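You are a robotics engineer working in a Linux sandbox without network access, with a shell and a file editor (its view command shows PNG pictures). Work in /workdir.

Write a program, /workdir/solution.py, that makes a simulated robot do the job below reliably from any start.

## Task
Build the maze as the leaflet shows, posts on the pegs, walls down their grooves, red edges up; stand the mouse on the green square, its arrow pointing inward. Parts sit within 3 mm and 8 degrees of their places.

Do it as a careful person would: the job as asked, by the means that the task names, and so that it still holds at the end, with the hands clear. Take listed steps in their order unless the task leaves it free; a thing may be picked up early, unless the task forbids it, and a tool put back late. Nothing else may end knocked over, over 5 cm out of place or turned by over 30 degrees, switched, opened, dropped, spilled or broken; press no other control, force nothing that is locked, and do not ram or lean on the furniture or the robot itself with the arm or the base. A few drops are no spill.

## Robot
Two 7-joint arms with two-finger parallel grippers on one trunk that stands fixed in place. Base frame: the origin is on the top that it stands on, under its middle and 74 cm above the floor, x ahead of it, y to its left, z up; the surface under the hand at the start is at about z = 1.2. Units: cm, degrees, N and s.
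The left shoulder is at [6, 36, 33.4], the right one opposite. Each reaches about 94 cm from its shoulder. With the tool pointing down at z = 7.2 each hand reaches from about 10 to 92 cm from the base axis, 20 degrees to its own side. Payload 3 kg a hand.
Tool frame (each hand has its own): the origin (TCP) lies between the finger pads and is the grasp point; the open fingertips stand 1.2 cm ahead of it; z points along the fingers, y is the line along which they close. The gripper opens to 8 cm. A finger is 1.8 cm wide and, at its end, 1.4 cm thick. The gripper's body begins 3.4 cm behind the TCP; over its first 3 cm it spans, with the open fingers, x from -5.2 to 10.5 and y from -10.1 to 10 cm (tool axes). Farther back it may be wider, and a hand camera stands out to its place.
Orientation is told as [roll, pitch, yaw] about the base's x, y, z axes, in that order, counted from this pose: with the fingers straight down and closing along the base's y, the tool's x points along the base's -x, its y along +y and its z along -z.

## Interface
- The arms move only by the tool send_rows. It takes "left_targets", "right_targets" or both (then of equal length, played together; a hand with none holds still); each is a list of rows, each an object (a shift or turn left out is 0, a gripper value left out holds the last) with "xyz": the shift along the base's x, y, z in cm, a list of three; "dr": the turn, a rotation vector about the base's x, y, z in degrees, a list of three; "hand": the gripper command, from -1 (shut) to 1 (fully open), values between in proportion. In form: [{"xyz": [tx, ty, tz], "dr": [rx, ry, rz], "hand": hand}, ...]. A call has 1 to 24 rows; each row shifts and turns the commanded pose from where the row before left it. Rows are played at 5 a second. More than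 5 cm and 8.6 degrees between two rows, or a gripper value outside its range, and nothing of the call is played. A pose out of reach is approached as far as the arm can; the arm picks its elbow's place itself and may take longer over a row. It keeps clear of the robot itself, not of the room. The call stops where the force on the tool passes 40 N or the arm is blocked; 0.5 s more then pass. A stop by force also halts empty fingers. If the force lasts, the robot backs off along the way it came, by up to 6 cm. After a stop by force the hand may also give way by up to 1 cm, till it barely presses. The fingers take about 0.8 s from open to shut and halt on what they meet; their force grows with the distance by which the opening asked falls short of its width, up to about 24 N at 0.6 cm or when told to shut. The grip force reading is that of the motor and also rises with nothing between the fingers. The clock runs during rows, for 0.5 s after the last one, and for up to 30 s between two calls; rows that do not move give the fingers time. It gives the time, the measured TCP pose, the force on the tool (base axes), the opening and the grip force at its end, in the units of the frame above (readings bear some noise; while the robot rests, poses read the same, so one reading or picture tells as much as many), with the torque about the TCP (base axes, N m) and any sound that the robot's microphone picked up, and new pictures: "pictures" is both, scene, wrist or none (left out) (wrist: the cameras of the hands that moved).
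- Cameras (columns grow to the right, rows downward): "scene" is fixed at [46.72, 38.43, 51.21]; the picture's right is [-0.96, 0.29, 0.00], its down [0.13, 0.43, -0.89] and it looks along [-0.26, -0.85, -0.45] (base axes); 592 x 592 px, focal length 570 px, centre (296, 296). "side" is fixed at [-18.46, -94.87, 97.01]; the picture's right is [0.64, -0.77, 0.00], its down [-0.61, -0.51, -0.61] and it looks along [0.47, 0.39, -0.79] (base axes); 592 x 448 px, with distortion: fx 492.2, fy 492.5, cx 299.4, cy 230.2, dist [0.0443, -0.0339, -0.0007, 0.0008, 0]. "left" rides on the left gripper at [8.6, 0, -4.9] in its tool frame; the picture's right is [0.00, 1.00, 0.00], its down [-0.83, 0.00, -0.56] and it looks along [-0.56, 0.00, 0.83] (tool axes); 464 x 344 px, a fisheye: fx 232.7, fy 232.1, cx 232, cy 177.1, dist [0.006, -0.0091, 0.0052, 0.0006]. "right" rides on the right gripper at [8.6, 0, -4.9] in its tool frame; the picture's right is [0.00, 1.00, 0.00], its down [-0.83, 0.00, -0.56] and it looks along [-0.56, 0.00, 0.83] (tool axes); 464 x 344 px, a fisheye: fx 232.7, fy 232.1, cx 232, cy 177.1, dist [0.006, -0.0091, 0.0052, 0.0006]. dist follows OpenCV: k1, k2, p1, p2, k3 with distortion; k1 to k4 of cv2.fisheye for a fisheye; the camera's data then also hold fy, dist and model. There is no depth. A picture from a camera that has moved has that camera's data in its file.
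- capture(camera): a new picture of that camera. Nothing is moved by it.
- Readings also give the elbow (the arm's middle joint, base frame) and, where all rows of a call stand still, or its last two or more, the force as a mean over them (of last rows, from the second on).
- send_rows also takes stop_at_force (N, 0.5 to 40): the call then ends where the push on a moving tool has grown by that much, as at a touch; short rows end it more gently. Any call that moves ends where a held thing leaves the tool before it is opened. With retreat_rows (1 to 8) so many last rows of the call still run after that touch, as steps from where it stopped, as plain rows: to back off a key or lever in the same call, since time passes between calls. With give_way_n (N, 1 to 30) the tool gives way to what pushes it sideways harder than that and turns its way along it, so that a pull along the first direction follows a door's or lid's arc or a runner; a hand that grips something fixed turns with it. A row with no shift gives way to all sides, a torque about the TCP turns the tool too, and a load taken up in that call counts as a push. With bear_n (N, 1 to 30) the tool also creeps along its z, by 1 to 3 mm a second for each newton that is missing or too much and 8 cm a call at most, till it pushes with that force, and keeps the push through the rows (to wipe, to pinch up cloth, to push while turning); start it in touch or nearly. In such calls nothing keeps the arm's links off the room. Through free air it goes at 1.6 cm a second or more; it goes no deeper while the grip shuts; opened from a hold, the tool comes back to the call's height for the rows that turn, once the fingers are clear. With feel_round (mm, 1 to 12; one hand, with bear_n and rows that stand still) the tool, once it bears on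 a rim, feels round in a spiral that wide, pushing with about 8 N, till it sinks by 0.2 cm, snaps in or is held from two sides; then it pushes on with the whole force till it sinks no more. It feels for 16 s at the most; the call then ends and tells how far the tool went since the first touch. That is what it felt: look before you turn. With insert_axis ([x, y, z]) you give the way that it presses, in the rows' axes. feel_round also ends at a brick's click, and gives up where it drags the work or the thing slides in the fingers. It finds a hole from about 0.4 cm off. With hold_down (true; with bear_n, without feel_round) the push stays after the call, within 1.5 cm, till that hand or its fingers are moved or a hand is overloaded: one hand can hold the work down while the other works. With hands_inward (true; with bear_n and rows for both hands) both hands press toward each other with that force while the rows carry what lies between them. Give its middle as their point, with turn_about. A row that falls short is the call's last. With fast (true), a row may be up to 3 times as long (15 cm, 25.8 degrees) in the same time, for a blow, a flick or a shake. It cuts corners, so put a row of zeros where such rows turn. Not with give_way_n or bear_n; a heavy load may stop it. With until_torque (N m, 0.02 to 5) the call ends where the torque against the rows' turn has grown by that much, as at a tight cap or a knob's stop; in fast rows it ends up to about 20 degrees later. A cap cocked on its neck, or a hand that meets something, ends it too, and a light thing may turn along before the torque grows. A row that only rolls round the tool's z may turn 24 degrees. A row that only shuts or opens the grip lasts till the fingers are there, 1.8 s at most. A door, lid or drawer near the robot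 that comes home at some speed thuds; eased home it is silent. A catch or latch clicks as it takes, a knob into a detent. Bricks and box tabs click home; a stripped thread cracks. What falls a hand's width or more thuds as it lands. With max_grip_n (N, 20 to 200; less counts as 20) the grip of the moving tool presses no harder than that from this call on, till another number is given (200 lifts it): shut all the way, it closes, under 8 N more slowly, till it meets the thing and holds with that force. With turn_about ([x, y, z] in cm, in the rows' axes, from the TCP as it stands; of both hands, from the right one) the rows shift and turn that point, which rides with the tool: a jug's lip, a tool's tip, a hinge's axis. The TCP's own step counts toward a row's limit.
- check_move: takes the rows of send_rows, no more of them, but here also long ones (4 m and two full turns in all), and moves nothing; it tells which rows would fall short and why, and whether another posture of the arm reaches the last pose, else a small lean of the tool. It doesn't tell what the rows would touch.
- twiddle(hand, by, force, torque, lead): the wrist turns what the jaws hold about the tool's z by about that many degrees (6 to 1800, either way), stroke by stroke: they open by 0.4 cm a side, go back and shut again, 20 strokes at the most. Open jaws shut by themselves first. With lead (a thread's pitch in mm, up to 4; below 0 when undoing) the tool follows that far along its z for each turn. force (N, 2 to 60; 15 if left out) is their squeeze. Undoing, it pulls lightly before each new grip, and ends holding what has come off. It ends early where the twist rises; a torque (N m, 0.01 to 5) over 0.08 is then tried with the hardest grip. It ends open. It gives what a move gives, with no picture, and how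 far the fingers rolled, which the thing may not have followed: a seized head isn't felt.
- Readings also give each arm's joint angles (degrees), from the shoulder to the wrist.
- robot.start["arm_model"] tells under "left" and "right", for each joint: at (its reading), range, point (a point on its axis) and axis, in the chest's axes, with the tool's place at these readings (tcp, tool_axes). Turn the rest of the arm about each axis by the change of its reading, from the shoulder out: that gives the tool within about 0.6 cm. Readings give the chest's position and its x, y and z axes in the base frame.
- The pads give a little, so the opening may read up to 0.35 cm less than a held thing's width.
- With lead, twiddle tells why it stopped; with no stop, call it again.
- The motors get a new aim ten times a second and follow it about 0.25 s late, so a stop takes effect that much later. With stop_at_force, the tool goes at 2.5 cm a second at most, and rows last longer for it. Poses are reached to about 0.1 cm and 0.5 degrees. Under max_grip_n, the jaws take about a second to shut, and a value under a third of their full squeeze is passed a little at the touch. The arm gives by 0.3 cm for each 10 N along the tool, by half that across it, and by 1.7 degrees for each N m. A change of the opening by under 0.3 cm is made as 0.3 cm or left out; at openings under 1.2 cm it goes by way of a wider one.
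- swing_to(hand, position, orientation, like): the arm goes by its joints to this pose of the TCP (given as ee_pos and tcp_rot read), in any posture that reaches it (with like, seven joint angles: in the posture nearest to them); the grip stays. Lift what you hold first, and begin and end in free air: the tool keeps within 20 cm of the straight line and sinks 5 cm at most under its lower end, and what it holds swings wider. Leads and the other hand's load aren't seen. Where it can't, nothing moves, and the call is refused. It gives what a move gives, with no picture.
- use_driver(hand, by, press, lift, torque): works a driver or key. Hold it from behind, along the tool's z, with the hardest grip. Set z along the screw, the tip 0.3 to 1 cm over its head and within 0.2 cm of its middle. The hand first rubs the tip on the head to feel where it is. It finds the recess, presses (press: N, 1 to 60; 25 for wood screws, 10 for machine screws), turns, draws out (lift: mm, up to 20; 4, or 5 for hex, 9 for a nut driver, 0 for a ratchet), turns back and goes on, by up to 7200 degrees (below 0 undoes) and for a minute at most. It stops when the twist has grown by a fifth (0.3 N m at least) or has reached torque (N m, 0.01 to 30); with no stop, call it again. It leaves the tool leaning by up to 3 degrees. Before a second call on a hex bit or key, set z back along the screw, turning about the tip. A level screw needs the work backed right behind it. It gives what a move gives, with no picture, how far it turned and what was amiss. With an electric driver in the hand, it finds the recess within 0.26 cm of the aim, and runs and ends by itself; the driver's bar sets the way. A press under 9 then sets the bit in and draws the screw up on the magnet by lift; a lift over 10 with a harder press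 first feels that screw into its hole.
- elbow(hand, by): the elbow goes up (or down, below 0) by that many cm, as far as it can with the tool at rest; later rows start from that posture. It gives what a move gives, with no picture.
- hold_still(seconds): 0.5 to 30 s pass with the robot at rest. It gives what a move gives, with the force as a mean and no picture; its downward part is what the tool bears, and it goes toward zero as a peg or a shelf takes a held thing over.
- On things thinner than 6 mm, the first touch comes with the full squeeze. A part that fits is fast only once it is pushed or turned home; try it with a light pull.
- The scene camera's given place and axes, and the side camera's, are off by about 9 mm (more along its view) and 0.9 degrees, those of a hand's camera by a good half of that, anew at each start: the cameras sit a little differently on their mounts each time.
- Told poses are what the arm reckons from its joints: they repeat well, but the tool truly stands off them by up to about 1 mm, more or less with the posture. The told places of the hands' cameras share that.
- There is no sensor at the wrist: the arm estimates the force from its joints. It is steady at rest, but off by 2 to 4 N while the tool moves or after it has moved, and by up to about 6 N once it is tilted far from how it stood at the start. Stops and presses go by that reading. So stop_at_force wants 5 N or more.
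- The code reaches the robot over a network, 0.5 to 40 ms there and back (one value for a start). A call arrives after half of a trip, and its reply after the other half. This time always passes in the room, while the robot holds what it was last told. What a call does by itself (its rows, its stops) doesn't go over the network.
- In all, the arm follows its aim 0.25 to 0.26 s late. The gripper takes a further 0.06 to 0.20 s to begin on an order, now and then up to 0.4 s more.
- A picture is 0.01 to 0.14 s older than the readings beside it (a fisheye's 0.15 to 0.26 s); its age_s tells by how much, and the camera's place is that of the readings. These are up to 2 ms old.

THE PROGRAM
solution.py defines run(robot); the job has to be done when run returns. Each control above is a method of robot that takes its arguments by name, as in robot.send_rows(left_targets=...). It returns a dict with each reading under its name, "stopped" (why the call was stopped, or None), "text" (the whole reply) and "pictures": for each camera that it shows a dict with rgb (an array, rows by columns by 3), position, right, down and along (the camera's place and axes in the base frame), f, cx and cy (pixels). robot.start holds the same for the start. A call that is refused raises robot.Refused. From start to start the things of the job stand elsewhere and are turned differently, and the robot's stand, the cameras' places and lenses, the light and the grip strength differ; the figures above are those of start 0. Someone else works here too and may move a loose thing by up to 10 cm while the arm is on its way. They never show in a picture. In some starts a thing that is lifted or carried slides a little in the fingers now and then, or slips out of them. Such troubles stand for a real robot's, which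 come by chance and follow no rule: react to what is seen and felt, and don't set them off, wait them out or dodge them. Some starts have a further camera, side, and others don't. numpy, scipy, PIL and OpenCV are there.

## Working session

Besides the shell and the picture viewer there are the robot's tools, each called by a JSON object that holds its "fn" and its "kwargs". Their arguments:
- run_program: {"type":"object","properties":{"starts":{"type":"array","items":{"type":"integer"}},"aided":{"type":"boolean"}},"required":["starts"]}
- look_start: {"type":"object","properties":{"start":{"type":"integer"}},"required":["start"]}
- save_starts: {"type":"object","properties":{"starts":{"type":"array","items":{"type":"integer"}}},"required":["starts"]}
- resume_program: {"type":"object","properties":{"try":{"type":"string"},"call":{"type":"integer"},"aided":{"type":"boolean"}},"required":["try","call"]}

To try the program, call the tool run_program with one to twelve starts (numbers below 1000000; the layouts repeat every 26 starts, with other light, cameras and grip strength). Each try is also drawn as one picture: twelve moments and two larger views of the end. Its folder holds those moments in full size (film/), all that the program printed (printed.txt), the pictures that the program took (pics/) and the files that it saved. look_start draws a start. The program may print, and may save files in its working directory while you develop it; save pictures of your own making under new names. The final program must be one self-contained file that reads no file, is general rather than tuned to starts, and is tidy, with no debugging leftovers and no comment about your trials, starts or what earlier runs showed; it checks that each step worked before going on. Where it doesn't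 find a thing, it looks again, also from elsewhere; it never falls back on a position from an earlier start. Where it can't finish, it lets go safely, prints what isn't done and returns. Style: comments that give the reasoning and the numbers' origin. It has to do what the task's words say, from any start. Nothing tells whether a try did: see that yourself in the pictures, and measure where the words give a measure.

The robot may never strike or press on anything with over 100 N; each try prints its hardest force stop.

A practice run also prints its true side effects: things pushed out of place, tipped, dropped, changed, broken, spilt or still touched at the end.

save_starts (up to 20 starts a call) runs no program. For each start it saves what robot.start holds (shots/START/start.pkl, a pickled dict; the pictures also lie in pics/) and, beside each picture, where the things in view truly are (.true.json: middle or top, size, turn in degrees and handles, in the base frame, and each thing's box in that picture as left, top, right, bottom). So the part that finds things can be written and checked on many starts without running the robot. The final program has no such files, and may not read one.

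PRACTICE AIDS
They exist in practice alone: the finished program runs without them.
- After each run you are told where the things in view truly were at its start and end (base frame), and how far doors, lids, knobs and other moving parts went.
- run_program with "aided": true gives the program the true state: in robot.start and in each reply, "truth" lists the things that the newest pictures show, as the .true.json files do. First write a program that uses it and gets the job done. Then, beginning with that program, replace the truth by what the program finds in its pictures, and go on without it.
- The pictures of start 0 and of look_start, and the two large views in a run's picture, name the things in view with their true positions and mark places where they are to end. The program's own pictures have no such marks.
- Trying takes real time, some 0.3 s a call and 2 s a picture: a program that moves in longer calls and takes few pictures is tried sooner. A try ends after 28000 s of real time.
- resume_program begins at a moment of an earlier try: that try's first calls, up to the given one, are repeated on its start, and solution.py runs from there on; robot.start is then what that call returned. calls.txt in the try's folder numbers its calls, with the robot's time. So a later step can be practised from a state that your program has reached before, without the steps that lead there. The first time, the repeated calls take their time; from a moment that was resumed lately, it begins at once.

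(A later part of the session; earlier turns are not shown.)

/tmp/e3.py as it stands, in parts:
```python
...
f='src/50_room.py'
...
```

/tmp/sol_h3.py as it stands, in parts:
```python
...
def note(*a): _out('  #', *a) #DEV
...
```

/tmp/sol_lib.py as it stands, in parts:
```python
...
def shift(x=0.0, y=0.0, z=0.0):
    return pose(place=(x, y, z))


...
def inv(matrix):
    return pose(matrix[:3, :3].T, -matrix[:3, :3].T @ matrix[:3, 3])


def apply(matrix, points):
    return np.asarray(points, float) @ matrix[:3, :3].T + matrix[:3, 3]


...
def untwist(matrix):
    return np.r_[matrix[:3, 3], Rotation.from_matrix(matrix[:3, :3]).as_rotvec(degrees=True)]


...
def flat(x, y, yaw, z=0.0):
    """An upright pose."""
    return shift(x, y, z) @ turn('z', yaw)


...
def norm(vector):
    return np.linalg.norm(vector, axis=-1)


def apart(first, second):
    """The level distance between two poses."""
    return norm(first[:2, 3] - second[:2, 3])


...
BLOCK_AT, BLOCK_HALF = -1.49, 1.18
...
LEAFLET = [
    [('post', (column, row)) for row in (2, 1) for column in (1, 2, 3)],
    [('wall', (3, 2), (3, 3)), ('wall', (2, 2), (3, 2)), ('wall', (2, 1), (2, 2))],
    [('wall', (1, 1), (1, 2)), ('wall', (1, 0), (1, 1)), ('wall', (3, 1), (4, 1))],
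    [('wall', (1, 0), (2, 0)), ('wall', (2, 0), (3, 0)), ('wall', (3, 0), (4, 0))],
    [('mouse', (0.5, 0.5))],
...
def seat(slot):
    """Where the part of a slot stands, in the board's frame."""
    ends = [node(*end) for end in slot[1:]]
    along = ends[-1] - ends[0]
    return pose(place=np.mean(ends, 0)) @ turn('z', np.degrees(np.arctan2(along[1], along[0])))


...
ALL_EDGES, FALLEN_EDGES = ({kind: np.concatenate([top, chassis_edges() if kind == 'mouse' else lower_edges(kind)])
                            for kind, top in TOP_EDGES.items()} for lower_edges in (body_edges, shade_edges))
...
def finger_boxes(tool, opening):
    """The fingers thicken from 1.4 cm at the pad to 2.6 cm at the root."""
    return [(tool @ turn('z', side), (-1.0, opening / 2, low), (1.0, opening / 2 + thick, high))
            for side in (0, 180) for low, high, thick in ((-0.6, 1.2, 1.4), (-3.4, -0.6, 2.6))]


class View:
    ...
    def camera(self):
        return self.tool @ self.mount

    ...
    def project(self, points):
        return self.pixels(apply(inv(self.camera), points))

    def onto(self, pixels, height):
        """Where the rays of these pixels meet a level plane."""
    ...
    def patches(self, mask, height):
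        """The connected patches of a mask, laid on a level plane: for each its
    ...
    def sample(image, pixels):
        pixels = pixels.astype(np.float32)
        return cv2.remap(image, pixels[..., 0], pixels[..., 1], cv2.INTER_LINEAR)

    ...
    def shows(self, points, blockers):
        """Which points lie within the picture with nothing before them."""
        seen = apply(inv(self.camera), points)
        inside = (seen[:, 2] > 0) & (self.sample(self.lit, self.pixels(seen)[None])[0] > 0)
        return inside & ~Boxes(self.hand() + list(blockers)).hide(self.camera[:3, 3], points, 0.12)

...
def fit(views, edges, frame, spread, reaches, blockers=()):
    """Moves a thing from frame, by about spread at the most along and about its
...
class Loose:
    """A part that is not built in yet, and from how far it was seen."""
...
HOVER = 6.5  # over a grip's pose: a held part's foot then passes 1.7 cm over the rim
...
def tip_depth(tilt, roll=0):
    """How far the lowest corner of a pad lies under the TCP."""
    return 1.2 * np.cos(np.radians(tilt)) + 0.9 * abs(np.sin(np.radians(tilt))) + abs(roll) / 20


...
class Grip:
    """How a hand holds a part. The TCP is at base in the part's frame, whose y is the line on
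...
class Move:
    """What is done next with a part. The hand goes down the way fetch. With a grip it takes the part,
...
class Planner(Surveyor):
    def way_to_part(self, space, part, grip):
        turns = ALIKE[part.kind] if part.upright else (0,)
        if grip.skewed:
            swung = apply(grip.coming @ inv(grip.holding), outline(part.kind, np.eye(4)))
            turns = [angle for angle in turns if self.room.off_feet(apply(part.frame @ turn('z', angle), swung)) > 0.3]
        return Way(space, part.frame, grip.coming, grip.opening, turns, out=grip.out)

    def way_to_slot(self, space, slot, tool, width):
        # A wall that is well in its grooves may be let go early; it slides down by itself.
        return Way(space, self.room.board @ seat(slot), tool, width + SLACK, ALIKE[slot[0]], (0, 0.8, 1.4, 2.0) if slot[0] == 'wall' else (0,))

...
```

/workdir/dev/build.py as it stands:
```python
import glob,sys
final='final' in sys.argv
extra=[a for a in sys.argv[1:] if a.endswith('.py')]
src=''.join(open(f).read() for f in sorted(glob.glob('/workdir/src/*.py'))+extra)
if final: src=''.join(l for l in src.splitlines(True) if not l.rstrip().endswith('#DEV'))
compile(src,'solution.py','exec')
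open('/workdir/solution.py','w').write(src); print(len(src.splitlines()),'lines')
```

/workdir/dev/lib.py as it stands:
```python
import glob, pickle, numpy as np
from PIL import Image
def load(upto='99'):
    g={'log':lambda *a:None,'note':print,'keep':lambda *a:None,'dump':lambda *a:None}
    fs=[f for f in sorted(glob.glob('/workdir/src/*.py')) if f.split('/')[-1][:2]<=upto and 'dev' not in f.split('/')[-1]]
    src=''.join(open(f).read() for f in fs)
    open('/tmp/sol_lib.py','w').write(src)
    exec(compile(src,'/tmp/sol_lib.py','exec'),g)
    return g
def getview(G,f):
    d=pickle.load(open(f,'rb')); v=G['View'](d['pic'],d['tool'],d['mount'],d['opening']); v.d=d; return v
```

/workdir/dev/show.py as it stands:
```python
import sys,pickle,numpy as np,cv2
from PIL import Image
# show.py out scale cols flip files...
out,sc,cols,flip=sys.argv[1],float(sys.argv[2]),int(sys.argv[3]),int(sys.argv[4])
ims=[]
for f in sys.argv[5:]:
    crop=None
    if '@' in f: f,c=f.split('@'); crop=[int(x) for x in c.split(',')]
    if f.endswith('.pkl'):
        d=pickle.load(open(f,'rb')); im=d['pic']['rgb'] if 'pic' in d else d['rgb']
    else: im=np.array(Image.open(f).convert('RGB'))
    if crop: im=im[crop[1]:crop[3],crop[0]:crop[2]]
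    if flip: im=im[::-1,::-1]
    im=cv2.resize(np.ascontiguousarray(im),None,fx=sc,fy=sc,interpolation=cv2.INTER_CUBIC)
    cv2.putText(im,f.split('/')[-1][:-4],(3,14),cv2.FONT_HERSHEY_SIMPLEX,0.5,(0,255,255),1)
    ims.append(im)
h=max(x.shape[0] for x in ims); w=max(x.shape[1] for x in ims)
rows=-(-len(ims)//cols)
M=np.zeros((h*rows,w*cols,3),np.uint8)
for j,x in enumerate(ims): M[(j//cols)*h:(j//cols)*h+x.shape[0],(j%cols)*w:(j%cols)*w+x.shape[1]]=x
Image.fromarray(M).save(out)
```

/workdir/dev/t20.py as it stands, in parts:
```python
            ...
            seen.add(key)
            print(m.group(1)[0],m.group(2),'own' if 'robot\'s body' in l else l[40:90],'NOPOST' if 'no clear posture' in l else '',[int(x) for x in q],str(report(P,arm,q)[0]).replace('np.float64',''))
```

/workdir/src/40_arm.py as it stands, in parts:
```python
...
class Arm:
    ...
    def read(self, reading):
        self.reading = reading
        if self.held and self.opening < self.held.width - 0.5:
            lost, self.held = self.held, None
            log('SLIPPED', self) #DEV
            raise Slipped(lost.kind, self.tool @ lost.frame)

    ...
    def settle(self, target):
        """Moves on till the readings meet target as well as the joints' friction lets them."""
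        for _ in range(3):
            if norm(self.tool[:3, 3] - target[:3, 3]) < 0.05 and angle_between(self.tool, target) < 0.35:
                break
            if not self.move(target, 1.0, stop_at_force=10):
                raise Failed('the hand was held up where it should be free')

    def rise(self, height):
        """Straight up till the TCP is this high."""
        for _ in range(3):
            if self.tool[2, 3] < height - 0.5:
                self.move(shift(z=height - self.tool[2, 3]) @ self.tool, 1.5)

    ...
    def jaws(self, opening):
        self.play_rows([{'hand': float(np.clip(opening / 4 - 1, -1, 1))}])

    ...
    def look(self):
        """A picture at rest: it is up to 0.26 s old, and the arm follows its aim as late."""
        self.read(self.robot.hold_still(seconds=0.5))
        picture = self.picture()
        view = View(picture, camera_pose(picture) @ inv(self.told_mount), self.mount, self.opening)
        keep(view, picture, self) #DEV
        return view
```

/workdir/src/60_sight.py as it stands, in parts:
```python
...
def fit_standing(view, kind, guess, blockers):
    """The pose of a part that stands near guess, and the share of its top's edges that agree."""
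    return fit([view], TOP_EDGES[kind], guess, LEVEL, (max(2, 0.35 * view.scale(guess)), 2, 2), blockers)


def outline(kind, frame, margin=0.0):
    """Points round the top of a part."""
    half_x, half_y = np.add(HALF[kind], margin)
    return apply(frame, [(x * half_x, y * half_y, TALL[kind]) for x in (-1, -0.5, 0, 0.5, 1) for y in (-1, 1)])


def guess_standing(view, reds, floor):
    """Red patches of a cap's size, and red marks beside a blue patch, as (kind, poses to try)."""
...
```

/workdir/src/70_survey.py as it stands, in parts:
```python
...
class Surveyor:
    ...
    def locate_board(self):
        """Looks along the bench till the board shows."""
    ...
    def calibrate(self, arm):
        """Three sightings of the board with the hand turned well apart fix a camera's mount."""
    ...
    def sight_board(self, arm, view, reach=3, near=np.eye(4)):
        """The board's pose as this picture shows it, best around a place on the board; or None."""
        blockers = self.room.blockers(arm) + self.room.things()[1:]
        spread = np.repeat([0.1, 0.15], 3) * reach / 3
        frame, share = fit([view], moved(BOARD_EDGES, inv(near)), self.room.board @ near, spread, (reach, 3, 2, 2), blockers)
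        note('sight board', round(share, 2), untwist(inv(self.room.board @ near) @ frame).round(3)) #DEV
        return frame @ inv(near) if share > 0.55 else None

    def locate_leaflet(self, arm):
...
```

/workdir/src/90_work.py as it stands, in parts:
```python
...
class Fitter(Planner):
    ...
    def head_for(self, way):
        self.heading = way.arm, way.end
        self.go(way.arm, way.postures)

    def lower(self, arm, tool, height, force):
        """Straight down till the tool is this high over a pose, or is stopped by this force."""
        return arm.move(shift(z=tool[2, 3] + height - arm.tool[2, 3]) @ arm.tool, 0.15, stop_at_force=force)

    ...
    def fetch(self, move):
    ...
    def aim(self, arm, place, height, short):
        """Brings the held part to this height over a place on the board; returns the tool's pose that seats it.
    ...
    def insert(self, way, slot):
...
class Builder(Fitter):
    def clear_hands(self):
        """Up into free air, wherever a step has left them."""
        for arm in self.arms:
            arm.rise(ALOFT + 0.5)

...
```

```bash
cd /workdir && n=$(grep -n "PLAN ('mouse'" runs/035_start155/log.txt | head -1 | cut -d: -f1); sed -n "$n,\$p" runs/035_start155/log.txt | grep "view\|result\|PLAN" | cut -c1-140
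```

```text
  # PLAN ('mouse', (0.5, 0.5)) right mouse [ 34.4 -55.1   1.1] ([-1.5, 0.0, 2.1], [-1.0, 0.0, 0.0], 0, 0, 0) 0.8 direct short 0.0
  # view v075 cpu 48
  # view v076 cpu 48
  # view v077 cpu 49
  # result ('mouse', (0.5, 0.5)) [ 0.36  0.04 -0.    0.01  0.    0.1 ] 0.85 True
  # view v078 cpu 49
  # result ('mouse', (0.5, 0.5)) [ 0.32  0.03  0.    0.01 -0.   -0.67] 1.0 False
  # view v079 cpu 50
  # result ('mouse', (0.5, 0.5)) [ 0.37  0.06 -0.    0.01 -0.   -0.49] 1.0 False
  # PLAN ('mouse', (0.5, 0.5)) right mouse [27.3 -4.1  2.2] ([-1.5, 0.0, 2.1], [-1.0, 0.0, 0.0], 0, 0, 0) 0.29 direct short 0.0
  # view v080 cpu 50
  # view v081 cpu 50
  # view v082 cpu 50
  # result ('mouse', (0.5, 0.5)) [-0.04  0.03  0.    0.01 -0.    0.1 ] 0.85 True
```

```bash
cd /workdir && OMP_NUM_THREADS=1 python dev/show.py /tmp/o.png 4 3 0 runs/035_start155/v076.pkl@150,100,320,320 runs/035_start155/v078.pkl@150,90,320,260 runs/035_start155/v079.pkl@150,90,320,260
```

```text
(no output)
```

View /tmp/o.png

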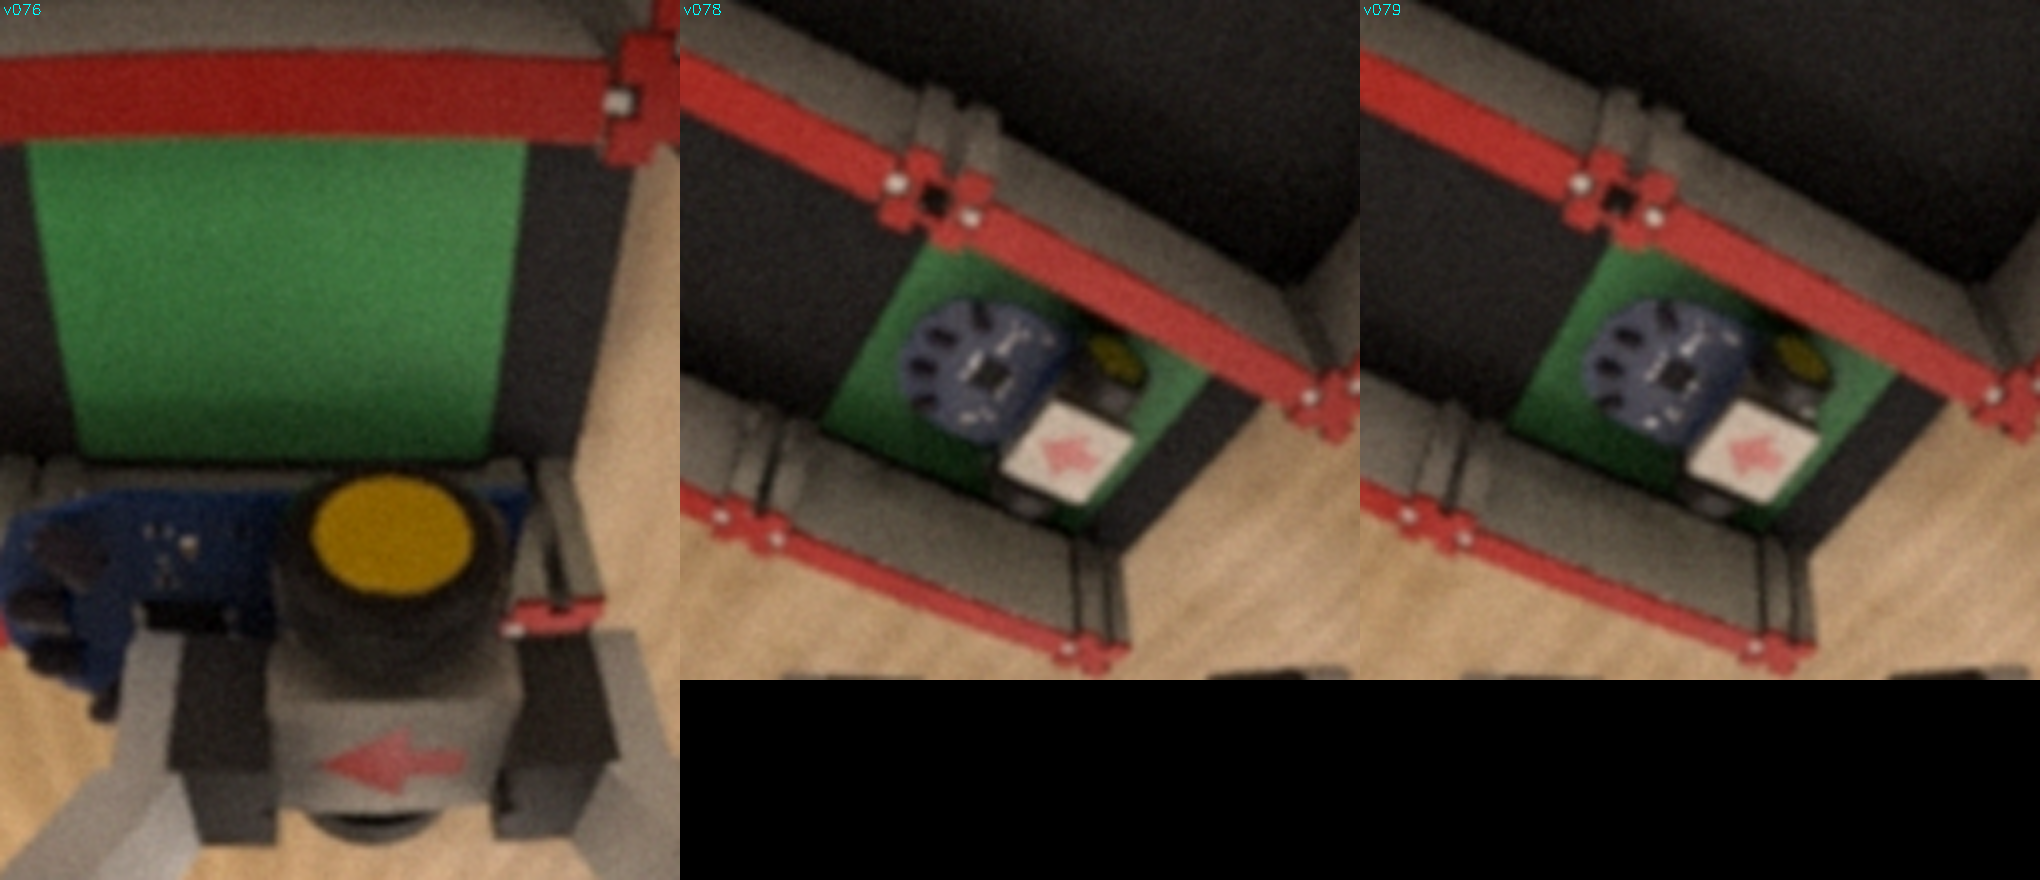

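```bash
cd /workdir && cat > dev/x14.py <<'E'


def _measure(self, arm, place):
    view = arm.look()
    board = self.sight_board(arm, view, near=place)
    there = (self.room.board if board is None else board) @ place
    frame, share = fit([view], ALL_EDGES['mouse'], there, (0.4, 0.4, 0.1, 0.5, 0.5, 5), (8, 6, 4, 3, 2, 2), finger_boxes(arm.tool, arm.opening))
    return untwist(inv(there) @ frame).round(2).tolist(), round(share, 2)
def _build(self):
    self.clear_hands()
    arm = self.locate_board()
    room = self.room
    room.built = [s for step in LEAFLET[:4] for s in step]
    self.calibrate(arm)
    self.locate_leaflet(arm)
    slot = LEAFLET[4][0]; place = seat(slot)
    for k in range(18):
        clear, slack, tilt = [(0.9, 0.7, 0), (1.25, 0.7, 0), (0.9, 0.7, -10), (1.25, 0.7, -10), (0.9, 0.7, 12), (1.25, 0.7, 12)][k % 6]
        part = Loose('mouse', room.board @ place); room.loose = [part]
        grip = Grip('mouse', flat(BLOCK_AT, 0, 90, clear + tip_depth(tilt)), tilt)
        space = self.space(arm)
        move = Move(0, part, self.way_to_part(space, part, grip), grip, self.way_to_slot(space, slot, grip.holding, grip.width))
        try:
            self.fetch(move)
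            self.head_for(move.bring)
            tool = self.aim(arm, place, 0.5, 0)
            arm.settle(shift(z=0.3) @ tool)
            self.lower(arm, tool, -0.2, 7)
            seated = (arm.tool[:3, 3] - tool[:3, 3]).round(2)
            a = _measure(self, arm, place)
            arm.held = None
            arm.jaws(arm.opening + slack)
            b = _measure(self, arm, place)
            arm.rise(arm.tool[2, 3] + HOVER - 1)
            c = _measure(self, arm, place)
            note('EXP', clear, tilt, round(grip.opening, 1), 'seated', seated, 'held', a, 'open', b, 'up', c)
        except Failed as e:
            note('EXP', clear, tilt, 'fail', e)
            if arm.held: raise
Builder.build = _build
E
python dev/build.py dev/x14.py
```

```text
2365 lines
```

{"fn": "resume_program", "kwargs": {"try": "035_start155", "call": 504}}

```text
start 155: the program ran to its end; ended at 1038 s after 443 calls; force stops 0; side effects: none; picture: runs/036_start155/film.png
truly, at the start (base frame, cm): maze post middle [35.3, -43.4, 1.8], turned -152.0 degrees; maze post middle [21.4, 6.4, 1.8], turned 20.0 degrees; maze post middle [26.9, -46.4, 1.8], turned 114.0 degrees; maze post middle [17.6, 20.4, 1.8], turned 102.0 degrees; maze post middle [25.4, -58.0, 1.8], turned 175.0 degrees; maze post middle [31.1, 25.2, 1.8], turned 137.0 degrees; maze wall middle [38.3, 14.1, 1.8], turned 10.0 degrees; maze wall middle [42.0, -44.9, 1.8], turned 91.0 degrees; maze wall middle [29.1, 15.7, 1.8], turned 89.0 degrees; maze wall middle [49.9, -48.9, 1.8], turned 5.0 degrees; maze wall middle [38.2, 24.5, 1.8], turned 58.0 degrees; maze wall middle [20.2, -42.9, 1.8], turned -160.0 degrees; maze wall middle [53.9, 13.3, 1.8], turned -107.0 degrees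; maze wall middle [18.3, -25.9, 1.8], turned 115.0 degrees; maze wall middle [7.3, 13.2, 1.8], turned -124.0 degrees; robot mouse middle [34.4, -55.2, 1.1], turned 0.0 degrees
truly, at the end (base frame, cm): maze post middle [31.6, -9.0, 3.0], turned -89.0 degrees; maze post middle [41.2, -28.2, 3.0], turned 89.0 degrees; maze post middle [41.2, -9.0, 3.0], turned 178.0 degrees; maze post middle [31.6, -18.6, 3.0], turned 178.0 degrees; maze post middle [41.2, -18.6, 3.0], turned -177.0 degrees; maze post middle [31.6, -28.2, 3.0], turned 176.0 degrees; maze wall middle [46.1, -28.1, 3.0], turned -180.0 degrees; maze wall middle [36.4, -8.9, 3.0], turned 0.0 degrees; maze wall middle [31.6, -33.0, 3.0], turned 91.0 degrees; maze wall middle [26.9, -8.9, 3.0], turned 0.0 degrees; maze wall middle [36.4, -18.6, 3.0], turned 0.0 degrees; maze wall middle [22.0, -13.8, 3.0], turned -90.0 degrees; maze wall middle [41.3, -23.4, 3.0], turned -90.0 degrees; maze wall middle [22.0, -33.1, 3.0], turned 90.0 degrees; maze wall middle [22.1, -23.4, 3.0], turned -90.0 degrees; robot mouse middle [26.8, -4.1, 2.3], turned -90.0 degrees
```

```bash
cd /workdir && grep EXP runs/036_start155/log.txt | sed 's/np.float64//g' | cut -c1-260
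```

```text
  # EXP 0.9 0 6.7 seated [-0.03  0.    0.01] held ([-0.09, 0.11, -0.01, 0.06, -0.04, -0.05], (0.46)) open ([-0.09, 0.17, -0.08, 0.48, -0.06, -0.79], (0.53)) up ([-0.05, -0.02, 0.07, 0.24, -0.14, 0.2], (0.57))
  # EXP 1.25 0 3.4 seated [ 0.03 -0.    0.01] held ([0.07, 0.07, 0.0, -0.02, -0.02, -0.66], (0.47)) open ([0.01, 0.2, -0.09, 0.37, -0.12, -0.62], (0.5)) up ([0.06, -0.03, 0.04, 0.07, -0.14, -0.25], (0.59))
  # EXP 0.9 -10 6.7 seated [-0.    0.05 -0.03] held ([0.02, 0.07, -0.01, -0.09, 0.03, 1.04], (0.22)) open ([-0.03, 0.3, -0.09, -0.13, -0.05, -0.48], (0.29)) up ([0.0, 0.11, -0.04, 0.3, -0.2, 1.15], (0.55))
  # EXP 1.25 -10 3.4 seated [ 0.   -0.03 -0.05] held ([-0.18, 0.17, -0.07, -0.09, -0.1, -0.78], (0.41)) open ([-0.17, 0.22, -0.09, -0.05, -0.09, -0.09], (0.4)) up ([0.03, -0.09, 0.04, 0.23, -0.2, -0.03], (0.53))
  # EXP 0.9 12 6.7 seated [0.03 0.06 0.02] held ([0.01, 0.07, 0.05, 0.18, -0.13, 0.74], (0.51)) open ([0.31, 0.04, 0.05, 0.14, -0.03, -0.42], (0.49)) up ([0.25, 0.03, 0.06, 0.27, -0.14, 0.05], (0.59))
  # EXP 1.25 12 3.4 seated [0.04 0.   0.03] held ([0.01, 0.04, 0.03, 0.15, 0.04, 0.74], (0.45)) open ([-0.01, -0.04, 0.08, 0.02, -0.09, -0.74], (0.49)) up ([-0.0, 0.02, 0.03, 0.17, -0.07, -0.42], (0.53))
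  # EXP 0.9 0 6.7 seated [ 0.02  0.03 -0.01] held ([0.08, 0.08, 0.01, 0.09, -0.02, 0.2], (0.45)) open ([0.01, 0.29, -0.09, 0.41, -0.04, 0.28], (0.53)) up ([0.02, 0.09, 0.01, 0.26, -0.03, 0.44], (0.57))
  # EXP 1.25 0 3.4 seated [ 0.06  0.   -0.02] held ([0.09, 0.05, -0.01, 0.06, -0.03, -0.33], (0.43)) open ([0.03, 0.22, -0.09, 0.46, -0.16, -0.93], (0.56)) up ([0.07, -0.03, 0.07, 0.21, -0.09, -0.12], (0.54))
  # EXP 0.9 -10 6.7 seated [0.07 0.03 0.01] held ([0.05, 0.09, -0.0, -0.09, 0.01, -1.09], (0.23)) open ([0.02, 0.25, -0.06, -0.09, -0.04, -1.08], (0.27)) up ([0.07, 0.04, -0.0, 0.21, -0.15, 0.54], (0.57))
  # EXP 1.25 -10 3.4 seated [ 0.06 -0.02  0.01] held ([0.01, 0.22, -0.07, 0.22, -0.06, -0.65], (0.49)) open ([0.01, 0.26, -0.09, 0.22, 0.03, 0.1], (0.55)) up ([0.02, 0.05, -0.04, 0.06, -0.12, 0.38], (0.53))
  # EXP 0.9 12 6.7 seated [-0.06  0.04  0.01] held ([-0.09, 0.03, 0.01, 0.18, -0.1, -0.68], (0.47)) open ([-0.25, 0.08, 0.01, 0.27, -0.12, 0.1], (0.48)) up ([-0.26, 0.05, 0.03, 0.14, -0.14, -0.02], (0.58))
  # EXP 1.25 12 fail a mouse is no longer where it was
  # EXP 0.9 0 6.7 seated [ 0.    0.07 -0.  ] held ([-0.03, 0.06, 0.05, 0.24, 0.01, -0.14], (0.42)) open ([-0.18, 0.28, -0.09, 0.36, -0.13, -0.17], (0.53)) up ([-0.13, 0.06, 0.06, 0.24, -0.22, 0.41], (0.54))
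  # EXP 1.25 0 3.4 seated [-0.07  0.05 -0.  ] held ([-0.02, 0.14, 0.01, 0.09, -0.03, -0.52], (0.46)) open ([-0.09, 0.26, -0.09, 0.43, -0.08, -0.66], (0.53)) up ([-0.06, 0.04, 0.03, 0.24, -0.14, -0.64], (0.55))
  # EXP 0.9 -10 6.7 seated [ 0.03  0.02 -0.03] held ([0.03, 0.09, -0.02, -0.1, -0.07, -1.49], (0.25)) open ([0.0, 0.31, -0.09, -0.13, -0.04, 0.18], (0.26)) up ([0.05, -0.01, 0.02, 0.32, -0.35, -0.39], (0.55))
  # EXP 1.25 -10 3.4 seated [-0.01 -0.04 -0.01] held ([-0.08, 0.2, -0.06, 0.03, -0.06, -1.03], (0.39)) open ([-0.1, 0.28, -0.1, -0.04, -0.11, 0.12], (0.41)) up ([-0.05, 0.04, -0.03, 0.19, -0.21, 1.53], (0.5))
  # EXP 0.9 12 6.7 seated [ 0.04 -0.02  0.03] held ([0.06, -0.05, 0.04, -0.05, 0.05, -1.3], (0.48)) open ([0.26, -0.01, 0.03, 0.13, 0.03, -0.25], (0.46)) up ([0.26, -0.02, 0.07, 0.25, -0.19, 1.4], (0.63))
  # EXP 1.25 12 3.4 seated [-0.05  0.01  0.05] held ([0.02, 0.05, 0.03, 0.13, -0.0, 0.52], (0.43)) open ([0.01, 0.02, 0.05, 0.11, -0.19, -0.04], (0.46)) up ([-0.0, -0.02, 0.08, 0.14, -0.18, 0.02], (0.57))
```

```bash
cd /workdir && sed -i 's/for k in range(18):/for k in range(28):/; s/clear, slack, tilt = .*/clear, slack, tilt = [(1.05, 0.7, 12), (1.15, 0.7, 12), (1.05, 0.7, 0), (1.15, 0.7, 0)][k % 4]/' dev/x14.py && python - <<'E'
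s=open('/workdir/dev/x14.py').read()
s=s.replace("part = Loose('mouse', room.board @ place); room.loose = [part]","part = Loose('mouse', room.board @ place @ shift(*last)); room.loose = [part]")
s=s.replace("    for k in range(28):","    last = (0, 0)\n    for k in range(28):")
s=s.replace("            note('EXP', clear, tilt, round","            last = c[0][:2]\n            note('EXP', clear, tilt, round")
s=s.replace("            a = _measure(self, arm, place)\n","").replace("            b = _measure(self, arm, place)\n","").replace("'held', a, 'open', b, ","")
open('/workdir/dev/x14.py','w').write(s)
E
python dev/build.py dev/x14.py
```

```text
2365 lines
```

{"fn": "resume_program", "kwargs": {"try": "035_start155", "call": 504}}

```text
start 155: the program ran to its end; ended at 926 s after 308 calls; force stops 0; side effects: none; picture: runs/037_start155/film.png
truly, at the start (base frame, cm): maze post middle [35.3, -43.4, 1.8], turned -152.0 degrees; maze post middle [21.4, 6.4, 1.8], turned 20.0 degrees; maze post middle [26.9, -46.4, 1.8], turned 114.0 degrees; maze post middle [17.6, 20.4, 1.8], turned 102.0 degrees; maze post middle [25.4, -58.0, 1.8], turned 175.0 degrees; maze post middle [31.1, 25.2, 1.8], turned 137.0 degrees; maze wall middle [38.3, 14.1, 1.8], turned 10.0 degrees; maze wall middle [42.0, -44.9, 1.8], turned 91.0 degrees; maze wall middle [29.1, 15.7, 1.8], turned 89.0 degrees; maze wall middle [49.9, -48.9, 1.8], turned 5.0 degrees; maze wall middle [38.2, 24.5, 1.8], turned 58.0 degrees; maze wall middle [20.2, -42.9, 1.8], turned -160.0 degrees; maze wall middle [53.9, 13.3, 1.8], turned -107.0 degrees; maze wall middle [18.3, -25.9, 1.8], turned 115.0 degrees; maze wall middle [7.3, 13.2, 1.8], turned -124.0 degrees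; robot mouse middle [34.4, -55.2, 1.1], turned 0.0 degrees
truly, at the end (base frame, cm): maze post middle [31.6, -9.0, 3.0], turned -89.0 degrees; maze post middle [41.2, -28.2, 3.0], turned 89.0 degrees; maze post middle [41.2, -9.0, 3.0], turned 178.0 degrees; maze post middle [31.6, -18.6, 3.0], turned 178.0 degrees; maze post middle [41.2, -18.6, 3.0], turned -177.0 degrees; maze post middle [31.6, -28.2, 3.0], turned 176.0 degrees; maze wall middle [46.1, -28.1, 3.0], turned -180.0 degrees; maze wall middle [36.4, -8.9, 3.0], turned 0.0 degrees; maze wall middle [31.6, -33.0, 3.0], turned 91.0 degrees; maze wall middle [26.9, -8.9, 3.0], turned 0.0 degrees; maze wall middle [36.4, -18.6, 3.0], turned 0.0 degrees; maze wall middle [22.0, -13.8, 3.0], turned -90.0 degrees; maze wall middle [41.3, -23.4, 3.0], turned -90.0 degrees; maze wall middle [22.0, -33.1, 3.0], turned 90.0 degrees; maze wall middle [22.1, -23.4, 3.0], turned -90.0 degrees; robot mouse middle [26.6, -3.9, 2.3], turned -92.0 degrees
Not finished: a mouse slipped out of the fingers. Still to be put in: mouse at [(0.5, 0.5)]
```

```bash
cd /workdir && grep EXP runs/037_start155/log.txt | sed 's/np.float64//g' | cut -c1-160 | sort; grep -B12 -A40 "NO PLAN" runs/035_start145/log.txt | grep "#" | cut -c1-150 | head -40
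```

```text
  # EXP 1.05 0 3.4 seated [ 0.04  0.05 -0.01] up ([0.02, 0.07, 0.06, 0.34, -0.2, 0.19], (0.59))
  # EXP 1.05 0 3.4 seated [ 0.09 -0.01  0.02] up ([-0.04, -0.08, 0.07, 0.25, -0.15, -0.14], (0.54))
  # EXP 1.05 0 3.4 seated [-0.05 -0.03 -0.03] up ([-0.04, 0.02, 0.05, 0.18, -0.1, 0.26], (0.61))
  # EXP 1.05 12 3.4 seated [ 0.   -0.03 -0.  ] up ([0.02, -0.06, 0.07, 0.22, -0.21, 1.08], (0.58))
  # EXP 1.05 12 3.4 seated [-0.02  0.02 -0.06] up ([-0.02, -0.04, 0.06, 0.24, -0.19, 0.24], (0.55))
  # EXP 1.05 12 3.4 seated [-0.02  0.04 -0.03] up ([-0.01, -0.03, 0.06, 0.13, -0.25, 0.77], (0.58))
  # EXP 1.05 12 3.4 seated [-0.05  0.03  0.05] up ([-0.01, 0.0, 0.05, 0.16, -0.14, 0.04], (0.51))
  # EXP 1.15 0 3.4 seated [ 0.04  0.04 -0.  ] up ([0.04, 0.05, -0.01, 0.11, -0.11, 0.95], (0.62))
  # EXP 1.15 0 3.4 seated [-0.08 -0.04  0.04] up ([-0.11, -0.08, 0.05, 0.23, -0.21, 0.59], (0.51))
  # EXP 1.15 0 3.4 seated [-0.14 -0.03 -0.02] up ([-0.02, -0.04, 0.07, 0.18, -0.13, 0.05], (0.58))
  # EXP 1.15 12 3.4 seated [ 0.02 -0.    0.03] up ([0.03, -0.17, 0.04, 0.22, -0.13, 0.01], (0.54))
  # EXP 1.15 12 3.4 seated [ 0.05  0.04 -0.04] up ([0.03, 0.02, 0.02, 0.15, -0.19, -0.62], (0.61))
  # EXP 1.15 12 3.4 seated [0.02 0.03 0.04] up ([-0.02, -0.06, 0.06, 0.11, -0.18, -1.06], (0.54))
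  # FEEL [-0.068 -0.01   0.015]
  # view v094 cpu 73
  # held [-0.   -0.    0.08  0.    0.06 -0.2 ] 0.36 0.48 
  # engaged? [ 0.   -0.05  0.02  0.14 -0.47  0.1 ]
  # seated [-0.061  0.019  0.016]
  # view v095 cpu 74
  # sight board 0.73 [ 0.068 -0.003  0.024  0.066  0.092  0.003]
  # result ('wall', (1, 0), (2, 0)) [-0.06 -0.04 -0.01  0.08 -0.06 -0.16] 0.79 True
  # NO PLAN []
  # view v096 cpu 74
  # view v097 cpu 76
  # sight board 0.89 [ 0.016  0.02  -0.004 -0.012 -0.015  0.054]
  # adjust [ 36.371 -28.546   0.      0.      0.      0.057] [-0.191  0.212  0.128 -0.061  0.03   0.142  0.012 -0.059  0.066  0.222
  #   seen mouse [ 21.2  -79.18   0.  ] -178.1 0.87
  # new mouse [ 21.2 -79.2   0. ] -178
  # PLAN ('mouse', (0.5, 0.5)) right mouse [ 21.2 -79.2   1.1] ([-1.5, 0.0, 2.1], [-1.0, 0.0, 0.0], 0, 0, 0) 2.14 direct short 0.0
  # view v098 cpu 77
  #   seen mouse [ 21.21 -79.23  -0.  ] -177.3 1.0
  # again [-0.    0.   -0.    0.   -0.    0.12] 1.0
  # view v099 cpu 79
  # held [-0.08 -0.09  0.03  0.05  0.13 -0.11] 0.78 0.81 
  # sight board 0.67 [-0.073  0.035  0.012 -0.046  0.038 -0.008]
  # seated [ 0.003 -0.022  0.015]
  # view v100 cpu 80
  # sight board 0.61 [-0.072  0.038 -0.015 -0.043  0.035  0.021]
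```

```bash
cd /workdir && grep -B14 -A6 SLIPPED runs/037_start155/log.txt | cut -c1-170; grep -n "mouse" runs/035_start145/log.txt | cut -c1-140 | head -20; grep -n "PLAN" runs/035_start145/log.txt | head -1 | cut -c1-100;  grep -c "# view" runs/035_start145/log.txt
```

```text
    908.3 r rows [25.31, -4.09, 4.06] [0.2, 11.8, 90.4] F[-1.3, -1.6, 0.8] w2.18 g43.6 j[22, 19, 33, 151, -38, 28, -1] 
    909.8 r rows [25.29, -4.06, 3.69] [0.1, 11.8, 90.4] F[-1.4, -1.9, 3.1] w2.18 g43.6 j[22, 20, 32, 150, -39, 28, 0] STOP stopped in row 4 (right hand): the force on the
    910.7 r rows [25.29, -4.06, 3.69] [0.1, 11.8, 90.4] F[-1.4, -1.8, 2.7] w2.89 g0.0 j[22, 20, 32, 150, -39, 28, 0] 
    912.2 r rows [25.28, -4.13, 9.19] [0.1, 11.8, 90.3] F[-0.1, -0.5, 1.7] w2.89 g0.0 j[16, 7, 42, 154, -21, 33, -14] 
  # view v045 cpu 10
  # sight board 0.64 [-0.105  0.044  0.076 -0.011 -0.012  0.061]
  # EXP 1.05 12 3.4 seated [-0.02  0.04 -0.03] up ([-0.01, -0.03, 0.06, 0.13, -0.25, 0.77], np.float64(0.58))
    914.1 r rows [25.27, -4.09, 9.19] [0.1, 11.8, 90.4] F[0.1, -0.5, 2.0] w3.4 g0.0 j[16, 7, 42, 154, -21, 33, -14] 
    914.9 r swing(0) [25.35, -4.16, 10.22] [0.1, 12.2, 89.8] F[0.7, -0.5, -0.1] w3.4 g0.1 j[15, 5, 44, 154, -17, 35, -16] 
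  # view v046 cpu 10
  # again [-0.14  0.1   0.    0.    0.    0.55] 1.0
    917.0 r rows [25.2, -4.14, 6.95] [0.0, 12.1, 90.6] F[-0.5, -1.1, 1.7] w3.4 g0.1 j[18, 13, 39, 152, -29, 31, -7] 
    918.9 r rows [25.33, -4.03, 3.72] [0.0, 12.0, 90.6] F[-0.3, -1.5, 2.5] w3.4 g0.0 j[22, 20, 32, 150, -39, 29, 0] 
    920.0 r rows [25.33, -4.03, 3.73] [0.1, 12.0, 90.6] F[-0.3, -1.6, 2.9] w2.18 g44.7 j[22, 20, 32, 150, -39, 29, 0] 
    921.7 r SLIPPED [25.24, -4.1, 10.24] [0.0, 12.0, 90.5] F[0.3, -2.0, 0.6] w0.0 g33.7 j[15, 5, 44, 154, -17, 34, -16] STOP stopped in row 5 (right hand): the held thing
  # Traceback (most recent call last):
  File "solution.py", line 2320, in run
    builder.build()
    ~~~~~~~~~~~~~^^
  File "solution.py", line 2350, in _build
    self.fetch(move)
769:  #   seen mouse [ 21.2  -79.18   0.  ] -178.1 0.87
770:  # new mouse [ 21.2 -79.2   0. ] -178
771:  # PLAN ('mouse', (0.5, 0.5)) right mouse [ 21.2 -79.2   1.1] ([-1.5, 0.0, 2.1], [-1.0, 0.0, 0.0], 0, 0, 0) 2.14 direct short 0.0
775:  #   seen mouse [ 21.21 -79.23  -0.  ] -177.3 1.0
798:  # result ('mouse', (0.5, 0.5)) [-0.01 -0.    0.    0.01  0.    0.18] 0.82 True
232:  # PLAN ('post', (3, 1)) right post [39.8 12.   1.8] ([0.0, 0.0, 2.8], [0.0, 1.0, 0.0], 24, 0, 
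100
```

```bash
cd /workdir && cat > /tmp/m1.py <<'E'
import sys; sys.path.insert(0,'dev')
from lib import *
import cv2
G=load(); G['note']=lambda *a:None; globals().update({k:v for k,v in G.items() if not k.startswith('__')})
fr=flat(21.2,-79.2,-178); ims=[]
for i in list(range(1,36))+[97]:
    v=getview(G,f'runs/035_start145/v{i:03d}.pkl')
    pts=outline('mouse',fr,-1.0)
    if v.shows(pts,[]).all():
        eye=v.camera[:3,3]; p=v.project(apply(fr,[(0,0,1)]))[0].astype(int)
        gs=[(k,g[0][:2,3].round(1)) for k,g in guess_standing(v,v.reds,0) if apart(g[0],fr)<4]
        t=v.sample(cv2.GaussianBlur(v.tint,(0,0),0.8),v.project(apply(fr,[(BLOCK_AT+x,0,2.1) for x in (-.3,0,.3)]))[None]).max()
        print(i,eye.round(),'steep',round(norm(fr[:2,3]-eye[:2])/eye[2],2),'tint',round(t),gs,round(fit_standing(v,'mouse',fr,[])[1],2))
        im=np.pad(v.rgb,((40,40),(40,40),(0,0)))[p[1]:p[1]+80,p[0]:p[0]+80]; ims.append(cv2.resize(im,None,fx=3,fy=3,interpolation=cv2.INTER_CUBIC))
Image.fromarray(np.hstack(ims[:7]+ims[-1:])).save('/tmp/o.png')
E
OMP_NUM_THREADS=1 python /tmp/m1.py
```

```text
9 [ 16. -28.  36.] steep 1.42 tint 22 [] 0.85
11 [ 50. -64.  36.] steep 0.91 tint 40 [] 0.9
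97 [ 36. -61.  42.] steep 0.56 tint 48 [('mouse', array([ 21.3, -79.2]))] 0.87
```

View /tmp/o.png

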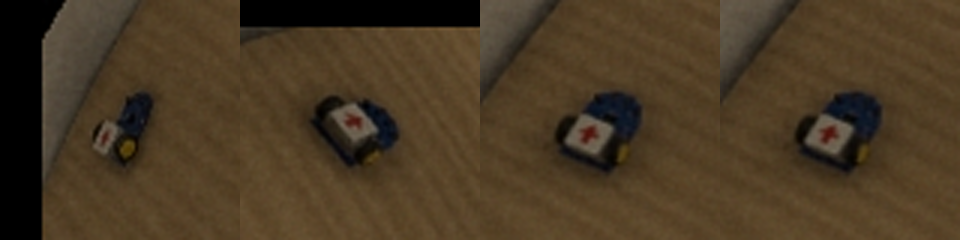

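```bash
cd /workdir && cat > /tmp/m2.py <<'E'
import sys; sys.path.insert(0,'dev')
from lib import *
import cv2
G=load(); G['note']=lambda *a:None; globals().update({k:v for k,v in G.items() if not k.startswith('__')})
fr=flat(21.2,-79.2,-178)
for i in list(range(1,32)):
    v=getview(G,f'runs/035_start145/v{i:03d}.pkl')
    print(i,v.d['side'],v.camera[:3,3].round(),v.onto(v.centre,0).round(),v.project(apply(fr,[(0,0,1)]))[0].round(),v.shows(outline('mouse',fr,-1.0),[]).mean())
v=getview(G,'runs/035_start145/v011.pkl')
print([(f[:2,3].round(1),round(l,1),round(w,1)) for f,l,w in v.patches(v.blues,0.5)])
print([(f[:2,3].round(1),round(l,1),round(w,1)) for f,l,w in v.patches(v.reds,2.1) if apart(f,fr)<4])
E
OMP_NUM_THREADS=1 python /tmp/m2.py;  sed -n 1,232p runs/035_start145/log.txt | grep -c REFUSED
```

```text
1 right [ 36. -25.  48.] [ 36. -25.   0.] [180. -19.] 0.0
2 right [ 27. -29.  31.] [ 36. -29.   0.] [-15. 108.] 0.0
3 right [ 32. -20.  31.] [ 36. -29.   0.] [ 77. 316.] 0.6
4 right [ 27. -21.  33.] [ 48. -29.   0.] [ -6. 152.] 0.0
5 right [ 36. -62.  42.] [ 36. -62.   0.] [210. 295.] 0.2
6 right [36.  4. 42.] [36.  4.  0.] [-16. 265.] 0.0
7 right [16.  1. 36.] [16.  1.  0.] [-40. 193.] 0.0
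8 right [ 16. -59.  36.] [ 16. -58.   0.] [261. 301.] 0.4
9 right [ 16. -28.  36.] [ 16. -28.   0.] [26. 84.] 1.0
10 right [50.  7. 36.] [50.  7.  0.] [509. 121.] 0.0
11 right [ 50. -64.  36.] [ 50. -64.   0.] [328.  32.] 1.0
12 right [ 36. -28.  36.] [ 36. -28.   0.] [298. -43.] 0.0
13 right [ 10. -77.  28.] [ 10. -76.   0.] [168. 243.] 0.7
14 right [ 10. -57.  28.] [ 10. -57.   0.] [133. 320.] 0.2
15 right [ 10. -20.  28.] [ 10. -20.   0.] [ 58. -28.] 0.0
16 right [10. -0. 28.] [10. -1.  0.] [ 53. -53.] 0.0
17 right [10. 19. 28.] [10. 19.  0.] [-16. 359.] 0.0
18 right [ 30. -76.  28.] [ 30. -76.   0.] [290. 230.] 0.7
19 right [ 30. -57.  28.] [ 30. -57.   0.] [256. 347.] 0.0
20 right [ 30. -38.  28.] [ 30. -38.   0.] [ 74. 350.] 0.0
21 right [ 30. -20.  28.] [ 30. -20.   0.] [-19. 274.] 0.0
22 right [30. -1. 28.] [30. -1.  0.] [-36. 292.] 0.0
23 right [30. 19. 28.] [30. 19.  0.] [-48. 305.] 0.0
24 right [ 52. -76.  28.] [ 52. -76.   0.] [347. 340.] 0.0
25 right [ 52. -57.  28.] [ 52. -56.   0.] [365. 358.] 0.0
26 right [ 52. -38.  28.] [ 52. -38.   0.] [333. 411.] 0.0
27 right [ 52. -20.  28.] [ 52. -20.   0.] [244. 455.] 0.0
28 right [52. -1. 28.] [52. -1.  0.] [122. 452.] 0.0
29 right [52. 19. 28.] [52. 19.  0.] [137. 472.] 0.0
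30 right [35.  9. 17.] [38. 11.  0.] [-46. -44.] 0.0
31 right [ 26. -38.  18.] [ 29. -38.   0.] [-45. 125.] 0.0
[(array([ 19.5, -78.8]), 2.7, 1.0)]
[(array([ 22.7, -79.1]), 1.1, 0.9)]
0
```

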